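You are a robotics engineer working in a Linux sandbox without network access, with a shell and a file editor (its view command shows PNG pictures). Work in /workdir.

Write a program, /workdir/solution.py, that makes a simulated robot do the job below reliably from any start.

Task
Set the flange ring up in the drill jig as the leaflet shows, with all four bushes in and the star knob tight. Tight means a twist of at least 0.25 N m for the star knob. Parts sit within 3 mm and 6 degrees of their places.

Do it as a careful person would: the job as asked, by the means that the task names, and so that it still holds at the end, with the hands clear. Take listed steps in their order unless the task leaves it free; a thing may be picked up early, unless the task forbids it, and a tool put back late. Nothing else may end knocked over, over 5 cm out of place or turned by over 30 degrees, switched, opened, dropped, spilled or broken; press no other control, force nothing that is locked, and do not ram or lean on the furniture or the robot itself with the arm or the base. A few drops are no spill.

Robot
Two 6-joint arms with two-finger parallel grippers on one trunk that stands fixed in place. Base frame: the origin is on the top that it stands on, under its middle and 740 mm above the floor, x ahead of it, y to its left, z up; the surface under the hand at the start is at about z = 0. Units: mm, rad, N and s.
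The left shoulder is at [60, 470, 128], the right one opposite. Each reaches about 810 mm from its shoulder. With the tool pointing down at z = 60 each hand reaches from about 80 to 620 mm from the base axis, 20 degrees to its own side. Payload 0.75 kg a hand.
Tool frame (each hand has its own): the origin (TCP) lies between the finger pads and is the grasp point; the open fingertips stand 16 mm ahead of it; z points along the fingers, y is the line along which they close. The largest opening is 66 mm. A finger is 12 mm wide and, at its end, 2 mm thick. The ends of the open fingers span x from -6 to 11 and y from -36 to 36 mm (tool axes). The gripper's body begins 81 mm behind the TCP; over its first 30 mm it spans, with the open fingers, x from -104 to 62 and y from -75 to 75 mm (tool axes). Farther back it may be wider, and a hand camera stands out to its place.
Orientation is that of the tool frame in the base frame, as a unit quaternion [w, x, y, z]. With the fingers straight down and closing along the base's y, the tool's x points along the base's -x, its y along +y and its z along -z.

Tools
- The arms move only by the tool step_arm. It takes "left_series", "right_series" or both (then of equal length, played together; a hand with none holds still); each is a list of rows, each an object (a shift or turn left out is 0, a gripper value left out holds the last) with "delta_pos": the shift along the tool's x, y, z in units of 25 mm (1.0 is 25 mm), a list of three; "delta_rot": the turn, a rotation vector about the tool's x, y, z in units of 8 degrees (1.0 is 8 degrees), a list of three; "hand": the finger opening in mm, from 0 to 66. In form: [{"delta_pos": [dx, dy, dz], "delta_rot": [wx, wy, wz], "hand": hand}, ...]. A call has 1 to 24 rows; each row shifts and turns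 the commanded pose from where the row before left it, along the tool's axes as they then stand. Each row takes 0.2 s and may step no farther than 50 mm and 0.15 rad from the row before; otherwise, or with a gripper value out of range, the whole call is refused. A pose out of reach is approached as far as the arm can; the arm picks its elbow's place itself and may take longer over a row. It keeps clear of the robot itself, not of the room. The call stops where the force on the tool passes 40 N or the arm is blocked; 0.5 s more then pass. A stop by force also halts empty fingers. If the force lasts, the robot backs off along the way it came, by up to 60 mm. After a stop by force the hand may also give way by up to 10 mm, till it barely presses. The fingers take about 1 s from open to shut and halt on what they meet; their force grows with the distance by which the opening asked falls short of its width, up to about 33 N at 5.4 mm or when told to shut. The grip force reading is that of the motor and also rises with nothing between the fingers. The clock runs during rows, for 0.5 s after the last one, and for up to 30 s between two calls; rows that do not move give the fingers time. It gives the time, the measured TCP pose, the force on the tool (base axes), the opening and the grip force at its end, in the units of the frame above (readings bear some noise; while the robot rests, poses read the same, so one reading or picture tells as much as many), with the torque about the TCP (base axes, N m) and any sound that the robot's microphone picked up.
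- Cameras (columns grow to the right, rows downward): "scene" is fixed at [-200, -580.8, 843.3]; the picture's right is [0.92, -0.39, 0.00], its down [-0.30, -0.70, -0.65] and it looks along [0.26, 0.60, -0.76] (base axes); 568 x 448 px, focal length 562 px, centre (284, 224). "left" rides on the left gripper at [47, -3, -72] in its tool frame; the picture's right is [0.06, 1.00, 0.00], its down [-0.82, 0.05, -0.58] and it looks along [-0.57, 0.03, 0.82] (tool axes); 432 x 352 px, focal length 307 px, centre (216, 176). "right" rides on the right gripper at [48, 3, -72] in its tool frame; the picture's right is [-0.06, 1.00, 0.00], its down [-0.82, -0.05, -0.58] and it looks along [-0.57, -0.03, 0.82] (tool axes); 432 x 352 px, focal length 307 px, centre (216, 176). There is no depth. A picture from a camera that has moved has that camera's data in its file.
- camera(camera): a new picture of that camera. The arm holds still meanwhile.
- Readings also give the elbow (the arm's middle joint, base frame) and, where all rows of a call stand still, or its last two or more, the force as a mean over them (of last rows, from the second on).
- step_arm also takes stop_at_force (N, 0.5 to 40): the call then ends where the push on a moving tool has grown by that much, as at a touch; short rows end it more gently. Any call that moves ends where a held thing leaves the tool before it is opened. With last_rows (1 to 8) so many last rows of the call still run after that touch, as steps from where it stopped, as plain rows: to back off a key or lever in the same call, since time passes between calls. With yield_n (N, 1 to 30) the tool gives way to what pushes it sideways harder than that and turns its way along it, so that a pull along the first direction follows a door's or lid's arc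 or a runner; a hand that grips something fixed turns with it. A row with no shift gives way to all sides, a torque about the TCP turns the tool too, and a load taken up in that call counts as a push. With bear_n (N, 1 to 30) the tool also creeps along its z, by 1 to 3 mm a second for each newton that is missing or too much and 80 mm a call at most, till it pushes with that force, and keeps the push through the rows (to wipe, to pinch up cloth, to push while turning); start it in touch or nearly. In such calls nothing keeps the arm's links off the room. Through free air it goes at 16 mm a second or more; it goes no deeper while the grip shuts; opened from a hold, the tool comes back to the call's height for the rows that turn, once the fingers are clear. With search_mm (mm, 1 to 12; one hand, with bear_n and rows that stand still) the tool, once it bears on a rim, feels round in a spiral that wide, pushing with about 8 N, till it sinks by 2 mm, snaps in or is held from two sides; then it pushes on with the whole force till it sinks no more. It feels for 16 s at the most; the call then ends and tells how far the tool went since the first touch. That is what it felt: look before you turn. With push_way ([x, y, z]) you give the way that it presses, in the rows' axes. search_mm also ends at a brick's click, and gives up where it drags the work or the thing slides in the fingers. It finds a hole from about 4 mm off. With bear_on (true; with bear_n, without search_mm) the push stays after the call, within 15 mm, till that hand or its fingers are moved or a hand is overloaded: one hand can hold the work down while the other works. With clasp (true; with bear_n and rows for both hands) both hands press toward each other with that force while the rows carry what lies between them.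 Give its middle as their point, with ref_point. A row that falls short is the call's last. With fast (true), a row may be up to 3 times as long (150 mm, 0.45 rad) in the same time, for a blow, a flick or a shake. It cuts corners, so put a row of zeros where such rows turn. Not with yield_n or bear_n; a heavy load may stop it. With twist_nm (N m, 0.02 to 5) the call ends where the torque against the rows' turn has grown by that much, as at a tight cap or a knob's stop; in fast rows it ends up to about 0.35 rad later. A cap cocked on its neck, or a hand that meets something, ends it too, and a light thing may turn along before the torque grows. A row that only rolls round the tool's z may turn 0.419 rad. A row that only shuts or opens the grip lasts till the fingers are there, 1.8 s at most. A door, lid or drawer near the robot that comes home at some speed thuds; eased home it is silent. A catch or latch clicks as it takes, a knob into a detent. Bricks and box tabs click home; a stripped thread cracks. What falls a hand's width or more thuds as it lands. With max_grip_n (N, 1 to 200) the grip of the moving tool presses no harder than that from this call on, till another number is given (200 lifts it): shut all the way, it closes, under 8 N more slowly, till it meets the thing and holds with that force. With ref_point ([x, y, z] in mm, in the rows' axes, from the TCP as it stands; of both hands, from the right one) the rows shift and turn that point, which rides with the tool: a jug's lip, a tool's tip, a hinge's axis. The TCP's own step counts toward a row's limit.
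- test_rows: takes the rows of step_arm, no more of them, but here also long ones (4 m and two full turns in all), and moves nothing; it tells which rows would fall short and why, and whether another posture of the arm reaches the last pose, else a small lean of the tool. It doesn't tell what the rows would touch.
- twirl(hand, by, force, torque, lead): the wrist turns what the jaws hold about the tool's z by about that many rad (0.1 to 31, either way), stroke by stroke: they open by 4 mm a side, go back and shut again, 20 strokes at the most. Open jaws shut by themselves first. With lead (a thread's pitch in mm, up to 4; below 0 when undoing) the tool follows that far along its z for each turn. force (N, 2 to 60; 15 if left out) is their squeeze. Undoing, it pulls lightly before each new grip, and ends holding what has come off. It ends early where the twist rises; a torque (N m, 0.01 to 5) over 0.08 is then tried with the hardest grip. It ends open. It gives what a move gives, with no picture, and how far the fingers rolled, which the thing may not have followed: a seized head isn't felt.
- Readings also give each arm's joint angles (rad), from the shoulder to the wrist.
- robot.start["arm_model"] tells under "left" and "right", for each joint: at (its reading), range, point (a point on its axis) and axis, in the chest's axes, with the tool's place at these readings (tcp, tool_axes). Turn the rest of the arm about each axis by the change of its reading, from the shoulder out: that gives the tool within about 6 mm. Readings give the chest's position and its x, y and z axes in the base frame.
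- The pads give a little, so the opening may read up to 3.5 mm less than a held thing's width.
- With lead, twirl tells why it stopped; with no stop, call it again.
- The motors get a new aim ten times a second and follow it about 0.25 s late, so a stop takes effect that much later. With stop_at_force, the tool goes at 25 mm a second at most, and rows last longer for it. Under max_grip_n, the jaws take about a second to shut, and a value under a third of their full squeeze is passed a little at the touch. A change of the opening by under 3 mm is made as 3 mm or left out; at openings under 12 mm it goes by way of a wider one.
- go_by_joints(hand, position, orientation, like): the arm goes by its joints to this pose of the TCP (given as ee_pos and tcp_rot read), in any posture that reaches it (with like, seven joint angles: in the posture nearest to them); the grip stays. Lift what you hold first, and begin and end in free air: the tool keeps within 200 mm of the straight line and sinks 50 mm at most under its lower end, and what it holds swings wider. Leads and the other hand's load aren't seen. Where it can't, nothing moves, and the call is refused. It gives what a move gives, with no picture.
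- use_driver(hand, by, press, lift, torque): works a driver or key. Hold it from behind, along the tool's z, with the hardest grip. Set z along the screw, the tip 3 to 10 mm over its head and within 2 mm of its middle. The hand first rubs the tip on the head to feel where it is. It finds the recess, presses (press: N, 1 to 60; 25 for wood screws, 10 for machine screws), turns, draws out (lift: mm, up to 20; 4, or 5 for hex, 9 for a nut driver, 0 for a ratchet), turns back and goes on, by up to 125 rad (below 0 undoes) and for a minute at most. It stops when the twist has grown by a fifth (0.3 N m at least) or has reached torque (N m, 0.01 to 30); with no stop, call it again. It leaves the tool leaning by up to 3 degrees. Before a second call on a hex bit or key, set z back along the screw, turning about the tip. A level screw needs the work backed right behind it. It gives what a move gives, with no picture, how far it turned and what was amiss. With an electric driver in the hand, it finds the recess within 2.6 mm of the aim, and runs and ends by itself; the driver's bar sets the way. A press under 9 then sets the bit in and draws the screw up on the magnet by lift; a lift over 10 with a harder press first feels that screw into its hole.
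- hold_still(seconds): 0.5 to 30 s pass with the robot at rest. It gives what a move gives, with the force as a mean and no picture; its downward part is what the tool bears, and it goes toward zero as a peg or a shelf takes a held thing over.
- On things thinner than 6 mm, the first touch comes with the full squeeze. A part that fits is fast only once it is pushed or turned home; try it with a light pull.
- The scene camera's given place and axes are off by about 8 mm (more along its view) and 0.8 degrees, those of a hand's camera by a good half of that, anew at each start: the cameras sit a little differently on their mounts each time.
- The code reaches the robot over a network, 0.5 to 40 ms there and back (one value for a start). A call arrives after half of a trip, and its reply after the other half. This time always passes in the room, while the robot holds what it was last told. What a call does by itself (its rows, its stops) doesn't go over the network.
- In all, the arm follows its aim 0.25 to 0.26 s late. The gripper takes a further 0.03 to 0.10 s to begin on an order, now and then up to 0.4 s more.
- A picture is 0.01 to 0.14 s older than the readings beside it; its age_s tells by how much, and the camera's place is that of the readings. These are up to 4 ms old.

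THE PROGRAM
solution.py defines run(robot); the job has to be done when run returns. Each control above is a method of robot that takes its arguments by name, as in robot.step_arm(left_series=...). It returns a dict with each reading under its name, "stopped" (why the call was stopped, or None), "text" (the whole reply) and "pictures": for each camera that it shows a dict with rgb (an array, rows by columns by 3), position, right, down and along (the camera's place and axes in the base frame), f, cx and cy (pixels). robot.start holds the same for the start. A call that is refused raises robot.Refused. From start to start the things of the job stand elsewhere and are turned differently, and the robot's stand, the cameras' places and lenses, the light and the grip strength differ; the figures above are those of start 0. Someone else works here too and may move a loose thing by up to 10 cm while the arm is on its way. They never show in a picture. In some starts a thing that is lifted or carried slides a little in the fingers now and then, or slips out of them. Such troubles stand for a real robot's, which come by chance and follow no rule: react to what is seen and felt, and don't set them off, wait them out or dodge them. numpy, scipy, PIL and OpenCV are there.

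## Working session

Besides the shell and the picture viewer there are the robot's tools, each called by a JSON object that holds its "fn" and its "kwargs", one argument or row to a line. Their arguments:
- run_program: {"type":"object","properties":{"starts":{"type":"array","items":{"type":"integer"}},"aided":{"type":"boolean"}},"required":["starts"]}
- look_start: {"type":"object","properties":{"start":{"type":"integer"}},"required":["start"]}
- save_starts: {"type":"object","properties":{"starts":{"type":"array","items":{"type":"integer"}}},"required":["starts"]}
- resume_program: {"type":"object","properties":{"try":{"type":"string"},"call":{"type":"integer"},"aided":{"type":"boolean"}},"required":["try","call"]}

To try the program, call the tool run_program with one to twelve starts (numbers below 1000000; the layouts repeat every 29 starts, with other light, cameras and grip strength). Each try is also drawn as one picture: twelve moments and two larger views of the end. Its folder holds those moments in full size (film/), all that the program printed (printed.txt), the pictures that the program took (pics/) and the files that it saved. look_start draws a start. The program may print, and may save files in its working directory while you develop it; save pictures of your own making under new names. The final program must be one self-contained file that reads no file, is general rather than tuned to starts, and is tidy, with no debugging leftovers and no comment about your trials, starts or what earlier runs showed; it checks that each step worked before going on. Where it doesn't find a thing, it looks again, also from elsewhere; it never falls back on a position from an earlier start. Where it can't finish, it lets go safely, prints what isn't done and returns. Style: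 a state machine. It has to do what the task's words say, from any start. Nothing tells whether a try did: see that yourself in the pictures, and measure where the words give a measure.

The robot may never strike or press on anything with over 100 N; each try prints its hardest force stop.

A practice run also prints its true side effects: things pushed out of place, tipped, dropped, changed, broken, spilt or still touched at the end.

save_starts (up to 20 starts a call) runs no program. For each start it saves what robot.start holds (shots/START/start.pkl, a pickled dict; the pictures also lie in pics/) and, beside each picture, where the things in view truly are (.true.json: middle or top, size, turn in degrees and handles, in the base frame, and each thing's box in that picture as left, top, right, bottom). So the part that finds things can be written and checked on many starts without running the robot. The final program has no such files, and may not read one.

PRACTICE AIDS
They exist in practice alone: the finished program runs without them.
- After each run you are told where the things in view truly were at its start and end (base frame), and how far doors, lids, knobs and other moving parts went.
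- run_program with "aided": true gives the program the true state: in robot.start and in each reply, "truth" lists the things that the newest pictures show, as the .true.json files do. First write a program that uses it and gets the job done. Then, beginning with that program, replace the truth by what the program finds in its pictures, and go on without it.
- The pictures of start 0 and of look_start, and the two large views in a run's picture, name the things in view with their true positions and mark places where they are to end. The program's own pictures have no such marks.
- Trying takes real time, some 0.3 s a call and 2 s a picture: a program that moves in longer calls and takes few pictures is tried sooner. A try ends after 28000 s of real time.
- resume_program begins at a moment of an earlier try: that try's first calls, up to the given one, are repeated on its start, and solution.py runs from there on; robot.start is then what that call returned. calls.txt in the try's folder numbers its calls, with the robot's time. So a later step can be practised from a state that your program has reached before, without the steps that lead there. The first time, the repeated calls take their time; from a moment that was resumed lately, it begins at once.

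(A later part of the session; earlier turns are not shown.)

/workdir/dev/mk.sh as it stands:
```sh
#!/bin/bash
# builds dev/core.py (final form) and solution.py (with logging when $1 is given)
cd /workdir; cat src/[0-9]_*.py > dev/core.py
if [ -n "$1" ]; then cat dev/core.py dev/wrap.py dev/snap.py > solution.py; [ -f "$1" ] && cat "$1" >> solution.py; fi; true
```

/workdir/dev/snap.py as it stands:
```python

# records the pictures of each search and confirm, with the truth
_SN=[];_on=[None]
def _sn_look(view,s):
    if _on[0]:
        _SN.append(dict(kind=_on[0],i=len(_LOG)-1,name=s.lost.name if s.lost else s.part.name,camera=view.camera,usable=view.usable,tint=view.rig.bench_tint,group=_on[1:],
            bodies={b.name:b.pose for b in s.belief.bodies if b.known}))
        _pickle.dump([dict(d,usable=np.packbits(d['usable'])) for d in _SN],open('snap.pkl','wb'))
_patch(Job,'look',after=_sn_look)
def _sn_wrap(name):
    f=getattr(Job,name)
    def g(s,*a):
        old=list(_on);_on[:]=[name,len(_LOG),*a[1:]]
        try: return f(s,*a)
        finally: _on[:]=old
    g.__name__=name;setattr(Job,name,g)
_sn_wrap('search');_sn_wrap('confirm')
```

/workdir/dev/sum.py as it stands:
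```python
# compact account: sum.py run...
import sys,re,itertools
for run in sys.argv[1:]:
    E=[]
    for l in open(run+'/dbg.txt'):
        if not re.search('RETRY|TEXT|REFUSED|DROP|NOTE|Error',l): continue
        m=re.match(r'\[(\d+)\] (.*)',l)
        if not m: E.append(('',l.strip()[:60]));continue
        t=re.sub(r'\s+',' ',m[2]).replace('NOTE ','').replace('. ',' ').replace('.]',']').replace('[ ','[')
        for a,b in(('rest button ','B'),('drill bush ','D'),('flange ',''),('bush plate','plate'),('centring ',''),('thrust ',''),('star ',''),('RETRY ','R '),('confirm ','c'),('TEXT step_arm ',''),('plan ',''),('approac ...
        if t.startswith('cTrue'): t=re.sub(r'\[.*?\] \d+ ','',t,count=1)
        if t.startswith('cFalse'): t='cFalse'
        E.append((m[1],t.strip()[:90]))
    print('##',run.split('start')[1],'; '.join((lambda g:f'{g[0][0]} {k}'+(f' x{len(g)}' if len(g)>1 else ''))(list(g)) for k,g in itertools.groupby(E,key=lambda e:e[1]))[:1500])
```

View /workdir/runs/034_start50022/film.png

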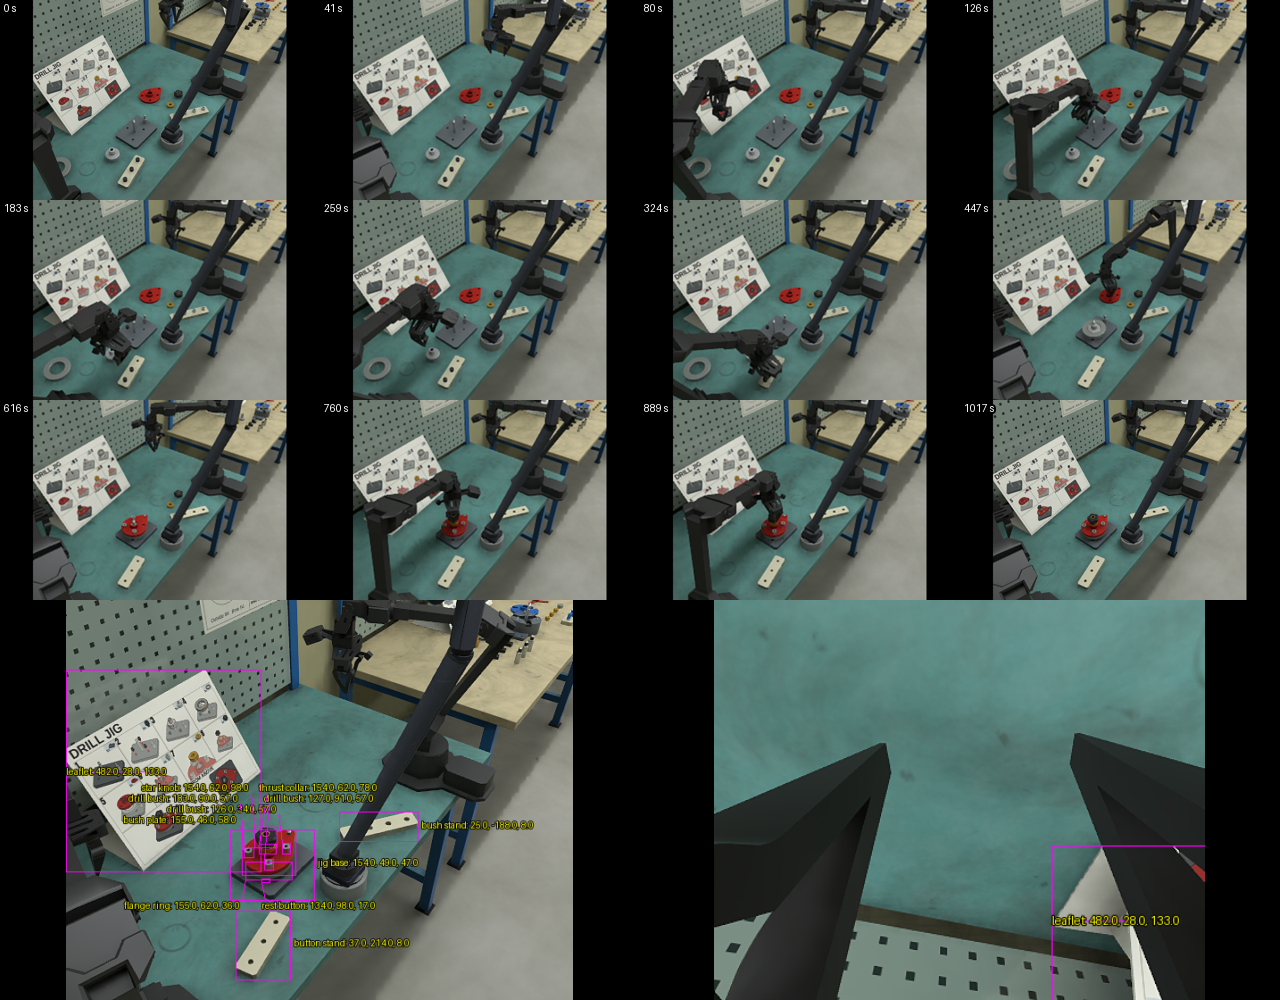

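```bash
cd /workdir && export OMP_NUM_THREADS=1; cat dev/uz.py dev/up.py; python3 dev/uz.py runs/034_start50017 runs/034_start50022; head -c 1500 runs/034_start50022/calls.txt; grep -n -i "stop" runs/034_start500{17,22}/calls.txt | grep -v torque | head
```

```text
import sys,glob,json,os
for run in sys.argv[1:]:
    P=sorted((p for p in glob.glob(f'{run}/pics/*.json') if 'scene' not in p),key=lambda p:int(os.path.basename(p).split('_')[0]))
    Z=[json.load(open(p))['position'][2] for p in P]
    print(run[-5:],len(P),' '.join(f'{i}:{z:.0f}' for i,z in enumerate(Z) if z>212 and 11<i<len(P)-3))
# unaided pictures: up.py cols scale run idx... [run idx...]  (idx = position in the list of hand pictures; a:b ranges)
import sys,glob,json,cv2,numpy as np,os
cols,sc=int(sys.argv[1]),float(sys.argv[2]);out=[]
for a in sys.argv[3:]:
    if '_' in a: run=a;P=sorted((p for p in glob.glob(f'/workdir/runs/{run}/pics/*.png') if 'scene' not in p),key=lambda p:int(os.path.basename(p).split('_')[0]));continue
    for p in (P[slice(*[int(x) if x else None for x in a.split(':')])] if ':' in a else [P[int(a)]]):
        im=cv2.imread(p);j=json.load(open(p[:-3]+'json'))
        for m in json.loads(os.environ.get('MARK','[]')):
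            d=np.subtract(m,j['position']);z=d@j['along']
            if z>0: cv2.drawMarker(im,(int(d@j['right']/z*j['f']+j['cx']),int(d@j['down']/z*j['f']+j['cy'])),(255,0,255),0,14,2)
        im=cv2.resize(im,None,fx=sc,fy=sc,interpolation=cv2.INTER_AREA)
        cv2.putText(im,f"{run.split('start')[1]}:{os.path.basename(p)[:5]} z{j['position'][2]:.0f}",(2,12),0,.4,(0,255,255));out.append(im)
while len(out)%cols: out.append(out[0]*0)
cv2.imwrite('/workdir/tmp/a.png',np.vstack([np.hstack(out[i:i+cols]) for i in range(0,len(out),cols)]))
50017 127 36:234 37:227 38:220 43:221 44:222 45:221 46:257 60:226 64:225 72:225 87:224 95:226 103:226 107:216 110:241 111:227 112:219
50022 133 21:217 22:215 23:216 24:254 30:218 31:216 32:216 33:255 34:254 55:226 56:218 69:215 73:223 88:216 96:216 114:215 117:239
1 1.3 s step_arm
2 2.0 s go_by_joints
3 5.3 s step_arm
4 6.4 s step_arm
5 7.1 s go_by_joints
6 12.5 s step_arm
7 13.6 s step_arm
8 13.6 s camera
9 18.6 s step_arm
10 18.6 s camera
11 24.1 s step_arm
12 25.0 s step_arm
13 25.0 s camera
14 30.6 s step_arm
15 34.7 s step_arm
16 34.7 s camera
17 41.1 s step_arm
18 46.4 s step_arm
19 48.9 s step_arm
20 48.9 s camera
21 55.4 s step_arm
22 57.5 s step_arm
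23 62.6 s step_arm
24 62.6 s camera
25 67.7 s step_arm
26 67.7 s camera
27 73.2 s step_arm
28 74.1 s step_arm
29 74.1 s camera
30 79.6 s step_arm
31 83.7 s step_arm
32 83.7 s camera
33 89.8 s step_arm
34 95.1 s step_arm
35 97.6 s step_arm
36 97.7 s camera
37 99.8 s test_rows
38 99.8 s test_rows
39 105.3 s step_arm
40 107.6 s step_arm
41 107.6 s camera
42 109.5 s step_arm
43 109.5 s camera
44 111.2 s step_arm
45 112.3 s step_arm
46 113.4 s step_arm
47 114.9 s step_arm
48 117.0 s step_arm
49 117.0 s camera
50 117.3 s test_rows
51 122.6 s step_arm
52 125.5 s step_arm
53 125.5 s camera
54 126.8 s step_arm
55 126.8 s camera
56 128.1 s step_arm
57 128.1 s camera
58 129.3 s step_arm
59 130.4 s step_arm
60 132.2 s step_arm
61 133.3 s step_arm
62 134.0 s step_arm
63 135.3 s step_arm
64 137.2 s step_arm
65 137.2 s camera
66 138.5 s test_rows
67 138.6 s test_rows
68 143.9 s step_arm
69 146.9 s step_arm
70 146.9 s camera
71 148.8 s step_arm
72 148.8 s camera
73 150.4 s step_arm
74 151.6 s step_arm
75 152.9 s step_arm
76 154.5 s step_arm
77 155.2 s step_arm
78 156.7 s step_arm
79 159.3 s step_a
```

```bash
cd /workdir && export OMP_NUM_THREADS=1; python3 dev/up.py 6 0.55 034_start50022 18:42 034_start50017 32:50
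```

```text
(no output)
```

View /workdir/tmp/a.png

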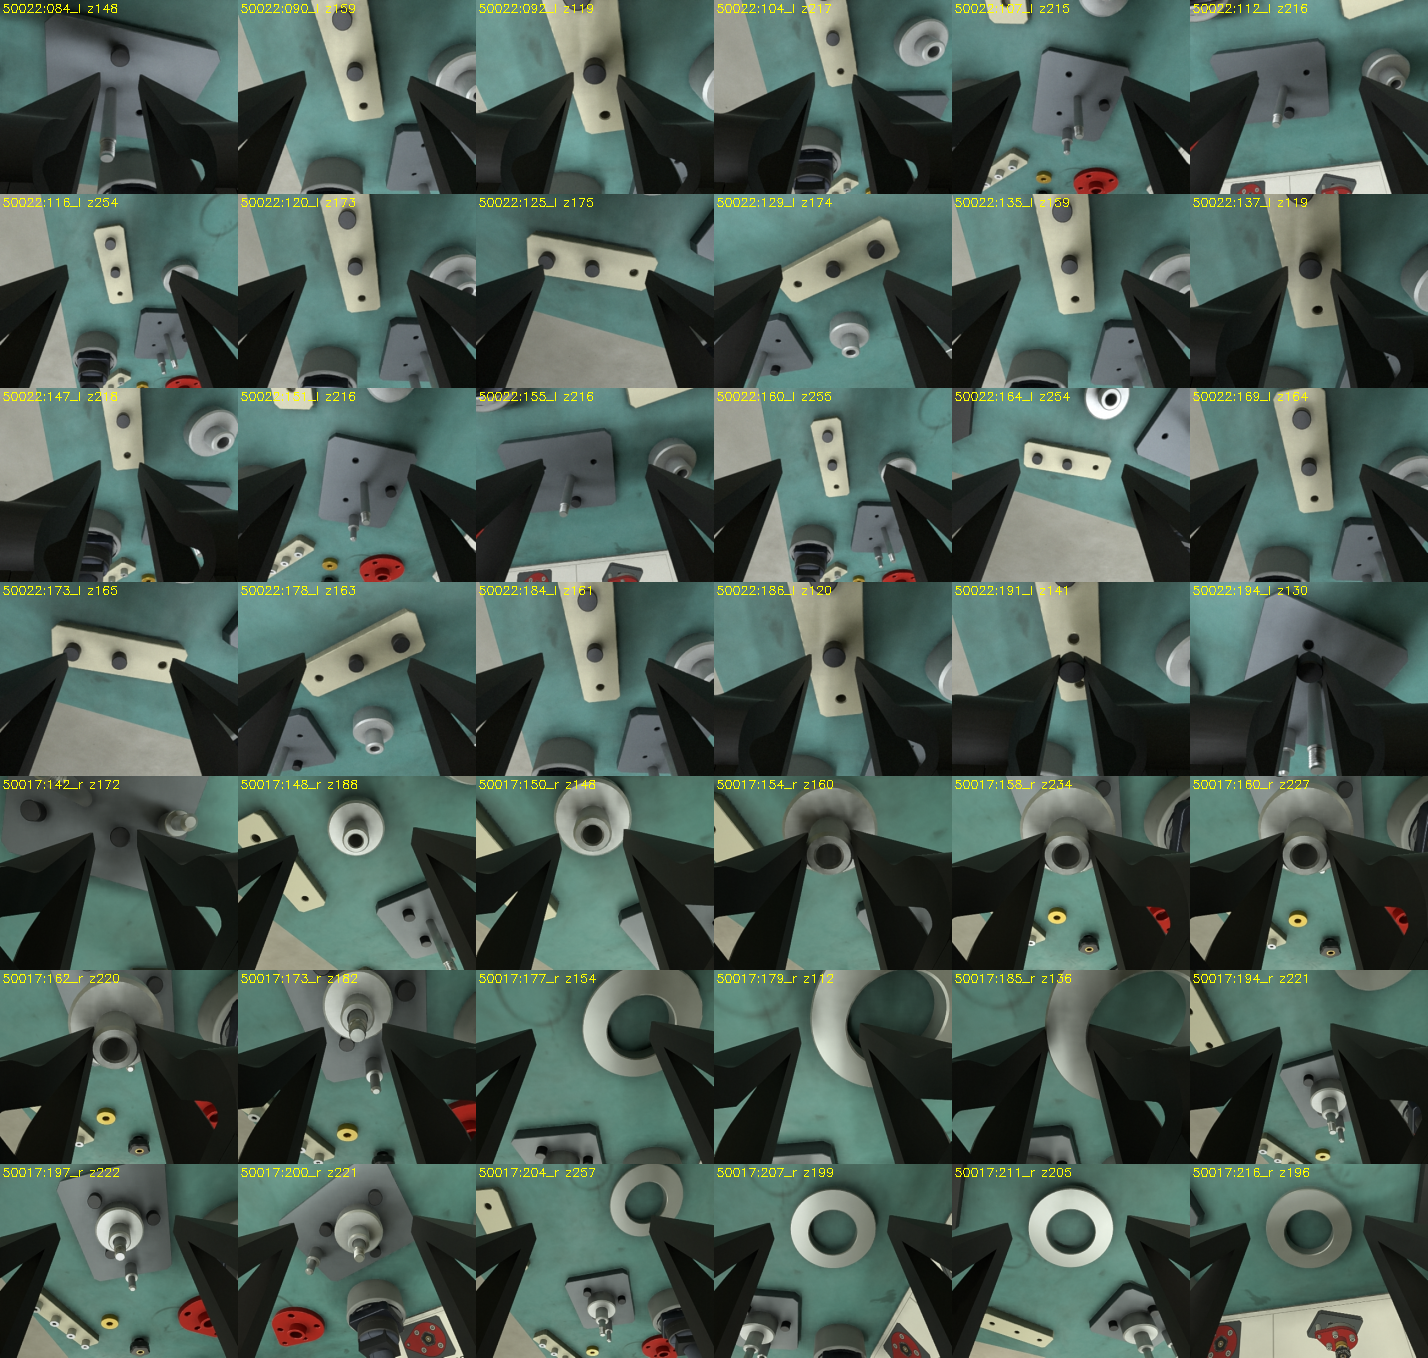

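{"fn": "run_program", "kwargs": {
  "starts": [3019,3029,3045,3047,3049,3051,1095,1097],
  "aided": true
}}

```text
start 3019: the program ran to its end; ended at 1701 s after 953 calls; force stops 0; side effects: none; picture: runs/036_start3019/film.png
truly, at the start (base frame, mm): jig base middle [155.0, 47.0, 47.0], turned -90.0 degrees; rest button middle [-17.0, 225.0, 17.0], turned -65.0 degrees; rest button middle [3.0, 182.0, 17.0], turned -65.0 degrees; rest button middle [24.0, 139.0, 17.0], turned -65.0 degrees; centring boss middle [154.0, 233.0, 25.0], turned -67.0 degrees; flange ring middle [280.0, 228.0, 8.0], turned -91.0 degrees; bush plate middle [263.0, -162.0, 14.0], turned -60.0 degrees; drill bush middle [18.0, -107.0, 18.0], turned -97.0 degrees; drill bush middle [12.0, -154.0, 18.0], turned -97.0 degrees; drill bush middle [7.0, -202.0, 18.0], turned -97.0 degrees; drill bush middle [1.0, -250.0, 18.0], turned -97.0 degrees; thrust collar middle [269.0, -29.0, 6.0], turned -112.0 degrees; star knob middle [138.0, -191.0, 14.0], turned -114.0 degrees; leaflet middle [494.0, 144.0, 133.0], turned -88.0 degrees; bush stand middle [9.0, -178.0, 8.0], turned -97.0 degrees
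truly, at the end (base frame, mm): jig base middle [154.0, 50.0, 47.0], turned -90.0 degrees; flange ring middle [154.0, 63.0, 36.0], turned -139.0 degrees; bush plate middle [154.0, 47.0, 58.0], turned -90.0 degrees; drill bush middle [126.0, 35.0, 57.0], turned -110.0 degrees; drill bush middle [126.0, 92.0, 57.0], turned -84.0 degrees; drill bush middle [182.0, 92.0, 57.0], turned -122.0 degrees; drill bush middle [182.0, 35.0, 57.0], turned -67.0 degrees; thrust collar middle [154.0, 63.0, 78.0], turned -65.0 degrees; star knob middle [154.0, 63.0, 98.0], turned 32.0 degrees; leaflet middle [494.0, 144.0, 133.0], turned -88.0 degrees; bush stand middle [10.0, -180.0, 8.0], turned -97.0 degrees; button stand middle [3.0, 184.0, 8.0], turned -65.0 degrees
The flange ring is set up and the star knob is tight.
calls 954 pics 212 real 1950

start 3029: the program ran to its end; ended at 1648 s after 969 calls; force stops 0; side effects: none; picture: runs/036_start3029/film.png
truly, at the start (base frame, mm): jig base middle [145.0, 3.0, 47.0], turned 90.0 degrees; rest button middle [206.0, -257.0, 17.0], turned 70.0 degrees; rest button middle [222.0, -212.0, 17.0], turned 70.0 degrees; rest button middle [238.0, -167.0, 17.0], turned 70.0 degrees; centring boss middle [43.0, -143.0, 25.0], turned 65.0 degrees; flange ring middle [35.0, -297.0, 8.0], turned 105.0 degrees; bush plate middle [21.0, 189.0, 14.0], turned 108.0 degrees; drill bush middle [225.0, 195.0, 18.0], turned 90.0 degrees; drill bush middle [225.0, 243.0, 18.0], turned 90.0 degrees; drill bush middle [226.0, 291.0, 18.0], turned 90.0 degrees; drill bush middle [226.0, 339.0, 18.0], turned 90.0 degrees; thrust collar middle [293.0, 109.0, 6.0], turned 101.0 degrees; star knob middle [91.0,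 339.0, 14.0], turned 55.0 degrees; bush stand middle [225.0, 267.0, 8.0], turned 90.0 degrees; button stand middle [222.0, -212.0, 8.0], turned 70.0 degrees
truly, at the end (base frame, mm): jig base middle [145.0, 3.0, 47.0], turned 90.0 degrees; rest button middle [166.0, -46.0, 17.0], turned -68.0 degrees; flange ring middle [146.0, -10.0, 36.0], turned 101.0 degrees; bush plate middle [145.0, 6.0, 58.0], turned 90.0 degrees; drill bush middle [117.0, 18.0, 57.0], turned 108.0 degrees; drill bush middle [116.0, -38.0, 57.0], turned 46.0 degrees; drill bush middle [173.0, -39.0, 57.0], turned 67.0 degrees; drill bush middle [173.0, 17.0, 57.0], turned -8.0 degrees; thrust collar middle [145.0, -10.0, 78.0], turned 67.0 degrees; star knob middle [145.0, -10.0, 98.0], turned -156.0 degrees; bush stand middle [225.0, 268.0, 8.0], turned 90.0 degrees; button stand middle [223.0, -213.0, 8.0], turned 70.0 degrees
The flange ring is set up and the star knob is tight.
calls 970 pics 220 real 1894

start 3045: the program ran to its end; ended at 1740 s after 960 calls; force stops 0; side effects: none; picture: runs/036_start3045/film.png
truly, at the start (base frame, mm): jig base middle [155.0, 47.0, 47.0], turned -90.0 degrees; rest button middle [52.0, 333.0, 17.0], turned -103.0 degrees; rest button middle [41.0, 286.0, 17.0], turned -103.0 degrees; rest button middle [31.0, 240.0, 17.0], turned -103.0 degrees; centring boss middle [164.0, 195.0, 25.0], turned -85.0 degrees; flange ring middle [262.0, 367.0, 8.0], turned -90.0 degrees; bush plate middle [279.0, -181.0, 14.0], turned -74.0 degrees; drill bush middle [78.0, -167.0, 18.0], turned -92.0 degrees; drill bush middle [76.0, -215.0, 18.0], turned -92.0 degrees; drill bush middle [75.0, -263.0, 18.0], turned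 -92.0 degrees; drill bush middle [73.0, -311.0, 18.0], turned -92.0 degrees; thrust collar middle [169.0, -130.0, 6.0], turned -64.0 degrees; star knob middle [148.0, -248.0, 14.0], turned -79.0 degrees; bush stand middle [75.0, -239.0, 8.0], turned -92.0 degrees; leaflet middle [485.0, 124.0, 133.0], turned -91.0 degrees
truly, at the end (base frame, mm): jig base middle [155.0, 47.0, 47.0], turned -90.0 degrees; flange ring middle [154.0, 61.0, 36.0], turned -156.0 degrees; bush plate middle [155.0, 45.0, 58.0], turned -90.0 degrees; drill bush middle [127.0, 33.0, 57.0], turned -133.0 degrees; drill bush middle [127.0, 89.0, 57.0], turned 73.0 degrees; drill bush middle [183.0, 89.0, 57.0], turned -144.0 degrees; drill bush middle [183.0, 32.0, 57.0], turned -52.0 degrees; thrust collar middle [155.0, 60.0, 78.0], turned -52.0 degrees; star knob middle [155.0, 61.0, 98.0], turned 40.0 degrees; bush stand middle [76.0, -241.0, 8.0], turned -92.0 degrees; button stand middle [41.0, 288.0, 8.0], turned -103.0 degrees; leaflet middle [485.0, 124.0, 133.0], turned -91.0 degrees
The flange ring is set up and the star knob is tight.
calls 961 pics 219 real 2059

start 3047: the program ran to its end; ended at 1499 s after 866 calls; force stops 0; side effects: none; picture: runs/036_start3047/film.png
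truly, at the start (base frame, mm): jig base middle [155.0, 47.0, 47.0], turned -90.0 degrees; rest button middle [41.0, 256.0, 17.0], turned -95.0 degrees; rest button middle [37.0, 208.0, 17.0], turned -95.0 degrees; rest button middle [32.0, 161.0, 17.0], turned -95.0 degrees; centring boss middle [175.0, 257.0, 25.0], turned -85.0 degrees; flange ring middle [286.0, 258.0, 8.0], turned -90.0 degrees; bush plate middle [242.0, -161.0, 14.0], turned -91.0 degrees; drill bush middle [38.0, -103.0, 18.0], turned -105.0 degrees; drill bush middle [26.0, -149.0, 18.0], turned -105.0 degrees; drill bush middle [14.0, -196.0, 18.0], turned -105.0 degrees; drill bush middle [1.0, -242.0, 18.0], turned -105.0 degrees; thrust collar middle [138.0, -121.0, 6.0], turned -69.0 degrees; star knob middle [164.0, -290.0, 14.0], turned -72.0 degrees; leaflet middle [441.0, -32.0, 133.0], turned -86.0 degrees; bush stand middle [20.0, -172.0, 8.0], turned -105.0 degrees
truly, at the end (base frame, mm): jig base middle [154.0, 48.0, 47.0], turned -90.0 degrees; flange ring middle [154.0, 61.0, 36.0], turned -145.0 degrees; bush plate middle [153.0, 45.0, 58.0], turned -90.0 degrees; drill bush middle [125.0, 33.0, 57.0], turned -119.0 degrees; drill bush middle [125.0, 90.0, 57.0], turned 152.0 degrees; drill bush middle [181.0, 89.0, 57.0], turned -124.0 degrees; drill bush middle [181.0, 33.0, 57.0], turned -79.0 degrees; thrust collar middle [154.0, 61.0, 78.0], turned -53.0 degrees; star knob middle [154.0, 61.0, 98.0], turned 107.0 degrees; button stand middle [37.0, 211.0, 8.0], turned -95.0 degrees; bush stand middle [20.0, -176.0, 8.0], turned -104.0 degrees; leaflet middle [441.0, -32.0, 133.0], turned -86.0 degrees
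The flange ring is set up and the star knob is tight.
calls 867 pics 192 real 1785

start 3049: the program ran to its end; ended at 1628 s after 927 calls; force stops 0; side effects: none; picture: runs/036_start3049/film.png
truly, at the start (base frame, mm): jig base middle [145.0, -47.0, 47.0], turned 90.0 degrees; rest button middle [313.0, -264.0, 17.0], turned 118.0 degrees; rest button middle [290.0, -222.0, 17.0], turned 118.0 degrees; rest button middle [267.0, -180.0, 17.0], turned 118.0 degrees; centring boss middle [157.0, -185.0, 25.0], turned 85.0 degrees; flange ring middle [27.0, -251.0, 8.0], turned 73.0 degrees; bush plate middle [23.0, 166.0, 14.0], turned 99.0 degrees; drill bush middle [303.0, 95.0, 18.0], turned 118.0 degrees; drill bush middle [280.0, 137.0, 18.0], turned 118.0 degrees; drill bush middle [258.0, 180.0, 18.0], turned 118.0 degrees; drill bush middle [235.0, 222.0, 18.0], turned 118.0 degrees; thrust collar middle [142.0, 151.0, 6.0], turned 89.0 degrees; star knob middle [154.0, 251.0, 14.0], turned 97.0 degrees; bush stand middle [269.0, 159.0, 8.0], turned 118.0 degrees; button stand middle [290.0, -222.0, 8.0], turned 118.0 degrees
truly, at the end (base frame, mm): jig base middle [145.0, -47.0, 47.0], turned 90.0 degrees; flange ring middle [145.0, -61.0, 36.0], turned 63.0 degrees; bush plate middle [145.0, -44.0, 58.0], turned 90.0 degrees; drill bush middle [117.0, -32.0, 57.0], turned 152.0 degrees; drill bush middle [117.0, -89.0, 57.0], turned -144.0 degrees; drill bush middle [173.0, -89.0, 57.0], turned 180.0 degrees; drill bush middle [173.0, -32.0, 57.0], turned 25.0 degrees; thrust collar middle [145.0, -61.0, 78.0], turned 75.0 degrees; star knob middle [145.0, -60.0, 98.0], turned -136.0 degrees; button stand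 middle [291.0, -221.0, 8.0], turned 119.0 degrees; bush stand middle [269.0, 160.0, 8.0], turned 118.0 degrees
The flange ring is set up and the star knob is tight.
calls 928 pics 210 real 1825

start 3051: the program ran to its end; ended at 1484 s after 871 calls; force stops 0; side effects: none; picture: runs/036_start3051/film.png
truly, at the start (base frame, mm): jig base middle [145.0, -47.0, 47.0], turned 90.0 degrees; rest button middle [274.0, -256.0, 17.0], turned 116.0 degrees; rest button middle [253.0, -212.0, 17.0], turned 116.0 degrees; rest button middle [232.0, -169.0, 17.0], turned 116.0 degrees; centring boss middle [63.0, -181.0, 25.0], turned 100.0 degrees; flange ring middle [28.0, -300.0, 8.0], turned 97.0 degrees; bush plate middle [21.0, 195.0, 14.0], turned 106.0 degrees; drill bush middle [304.0, 99.0, 18.0], turned 102.0 degrees; drill bush middle [294.0, 146.0, 18.0], turned 102.0 degrees; drill bush middle [284.0, 193.0, 18.0], turned 102.0 degrees; drill bush middle [274.0, 240.0, 18.0], turned 102.0 degrees; thrust collar middle [157.0, 183.0, 6.0], turned 114.0 degrees; star knob middle [169.0, 281.0, 14.0], turned 102.0 degrees; button stand middle [253.0, -212.0, 8.0], turned 116.0 degrees; bush stand middle [289.0, 169.0, 8.0], turned 102.0 degrees
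truly, at the end (base frame, mm): jig base middle [145.0, -47.0, 47.0], turned 90.0 degrees; flange ring middle [145.0, -60.0, 36.0], turned 70.0 degrees; bush plate middle [145.0, -44.0, 58.0], turned 90.0 degrees; drill bush middle [117.0, -32.0, 57.0], turned 103.0 degrees; drill bush middle [117.0, -88.0, 57.0], turned -161.0 degrees; drill bush middle [173.0, -88.0, 57.0], turned 63.0 degrees; drill bush middle [173.0, -31.0, 57.0], turned 20.0 degrees; thrust collar middle [145.0, -60.0, 78.0], turned 100.0 degrees; star knob middle [145.0, -60.0, 98.0], turned -132.0 degrees; button stand middle [254.0, -212.0, 8.0], turned 115.0 degrees; bush stand middle [289.0, 171.0, 8.0], turned 102.0 degrees
The flange ring is set up and the star knob is tight.
calls 872 pics 196 real 1762

start 1095: the program ran to its end; ended at 1024 s after 604 calls; force stops 0; side effects: none; picture: runs/036_start1095/film.png
truly, at the start (base frame, mm): jig base middle [145.0, -47.0, 47.0], turned 90.0 degrees; rest button middle [289.0, -315.0, 17.0], turned 79.0 degrees; rest button middle [298.0, -268.0, 17.0], turned 79.0 degrees; rest button middle [307.0, -221.0, 17.0], turned 79.0 degrees; centring boss middle [143.0, -208.0, 25.0], turned 106.0 degrees; flange ring middle [17.0, -260.0, 8.0], turned 82.0 degrees; bush plate middle [45.0, 191.0, 14.0], turned 112.0 degrees; drill bush middle [274.0, 57.0, 18.0], turned 82.0 degrees; drill bush middle [281.0, 105.0, 18.0], turned 82.0 degrees; drill bush middle [287.0, 153.0, 18.0], turned 82.0 degrees; drill bush middle [293.0, 200.0, 18.0], turned 82.0 degrees; thrust collar middle [186.0, 116.0, 6.0], turned 58.0 degrees; bush stand middle [284.0, 129.0, 8.0], turned 82.0 degrees; button stand middle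 [298.0, -268.0, 8.0], turned 79.0 degrees
truly, at the end (base frame, mm): jig base middle [145.0, -47.0, 47.0], turned 90.0 degrees; flange ring middle [146.0, -61.0, 36.0], turned 66.0 degrees; bush plate middle [145.0, -45.0, 58.0], turned 91.0 degrees; drill bush middle [117.0, -33.0, 57.0], turned 100.0 degrees; drill bush middle [118.0, -89.0, 57.0], turned -163.0 degrees; drill bush middle [174.0, -89.0, 57.0], turned -85.0 degrees; drill bush middle [173.0, -32.0, 57.0], turned 1.0 degrees; thrust collar middle [145.0, -60.0, 78.0], turned 33.0 degrees; star knob middle [145.0, -60.0, 98.0], turned -140.0 degrees; button stand middle [299.0, -266.0, 8.0], turned 79.0 degrees; bush stand middle [284.0, 129.0, 8.0], turned 82.0 degrees
The flange ring is set up and the star knob is tight.
calls 605 pics 132 real 1217

start 1097: the program ran to its end; ended at 1074 s after 646 calls; force stops 0; side effects: none; picture: runs/036_start1097/film.png
truly, at the start (base frame, mm): jig base middle [145.0, 3.0, 47.0], turned 90.0 degrees; rest button middle [308.0, -213.0, 17.0], turned 106.0 degrees; rest button middle [295.0, -167.0, 17.0], turned 106.0 degrees; rest button middle [282.0, -121.0, 17.0], turned 106.0 degrees; centring boss middle [142.0, -172.0, 25.0], turned 81.0 degrees; flange ring middle [-2.0, -280.0, 8.0], turned 81.0 degrees; bush plate middle [40.0, 189.0, 14.0], turned 134.0 degrees; drill bush middle [257.0, 77.0, 18.0], turned 68.0 degrees; drill bush middle [275.0, 122.0, 18.0], turned 68.0 degrees; drill bush middle [293.0, 166.0, 18.0], turned 68.0 degrees; drill bush middle [311.0, 211.0, 18.0], turned 68.0 degrees; thrust collar middle [190.0, 149.0, 6.0], turned 74.0 degrees; star knob middle [69.0, 338.0, 14.0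], turned 85.0 degrees; button stand middle [295.0, -167.0, 8.0], turned 106.0 degrees; bush stand middle [284.0, 144.0, 8.0], turned 68.0 degrees
truly, at the end (base frame, mm): jig base middle [145.0, 2.0, 47.0], turned 90.0 degrees; flange ring middle [145.0, -11.0, 36.0], turned 61.0 degrees; bush plate middle [145.0, 5.0, 58.0], turned 90.0 degrees; drill bush middle [117.0, 17.0, 57.0], turned 93.0 degrees; drill bush middle [117.0, -39.0, 57.0], turned 43.0 degrees; drill bush middle [173.0, -39.0, 57.0], turned 50.0 degrees; drill bush middle [173.0, 17.0, 57.0], turned -2.0 degrees; thrust collar middle [144.0, -11.0, 78.0], turned 54.0 degrees; star knob middle [145.0, -11.0, 98.0], turned -125.0 degrees; button stand middle [295.0, -167.0, 8.0], turned 106.0 degrees; bush stand middle [283.0, 144.0, 8.0], turned 68.0 degrees
The flange ring is set up and the star knob is tight.
calls 647 pics 145 real 1244
```

```bash
cd /workdir && export OMP_NUM_THREADS=1; cat dev/ev.sh; for s in runs/036_*; do echo $s $(grep -c DROP $s/dbg.txt) drops, confirmFalse $(grep -c "confirm False" $s/dbg.txt), maxtries $(grep -o "tries [0-9]*" $s/dbg.txt | sort -k2 -n | tail -1); done; dev/mk.sh log; df -h /workdir | tail -1
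```

```text
cd /workdir; python3 dev/sum.py runs/$1 | sed -E 's/stopped in row [0-9]+ \((left|right) hand\): the held thing left the tool; the commanded pose is now t?h?e? ?/SLIP/g; s/[0-9]+ R [A-Za-z0-9]+ (recover|approach|search); //g; s/(left|right) lean (-?[0-9]+) roll -?[0-9]+ -?[0-9]+ tilt [0-9]+/\2/g' | cut -c${2:-1-700}
runs/036_start1095 3 drops, confirmFalse 0, maxtries tries 3
runs/036_start1097 3 drops, confirmFalse 0, maxtries tries 2
runs/036_start3019 10 drops, confirmFalse 2, maxtries tries 2
runs/036_start3029 12 drops, confirmFalse 0, maxtries tries 2
runs/036_start3045 7 drops, confirmFalse 0, maxtries tries 8
runs/036_start3047 9 drops, confirmFalse 0, maxtries tries 2
runs/036_start3049 10 drops, confirmFalse 0, maxtries tries 2
runs/036_start3051 9 drops, confirmFalse 0, maxtries tries 3
/dev/vda        252G   14G   68G  17% /
```

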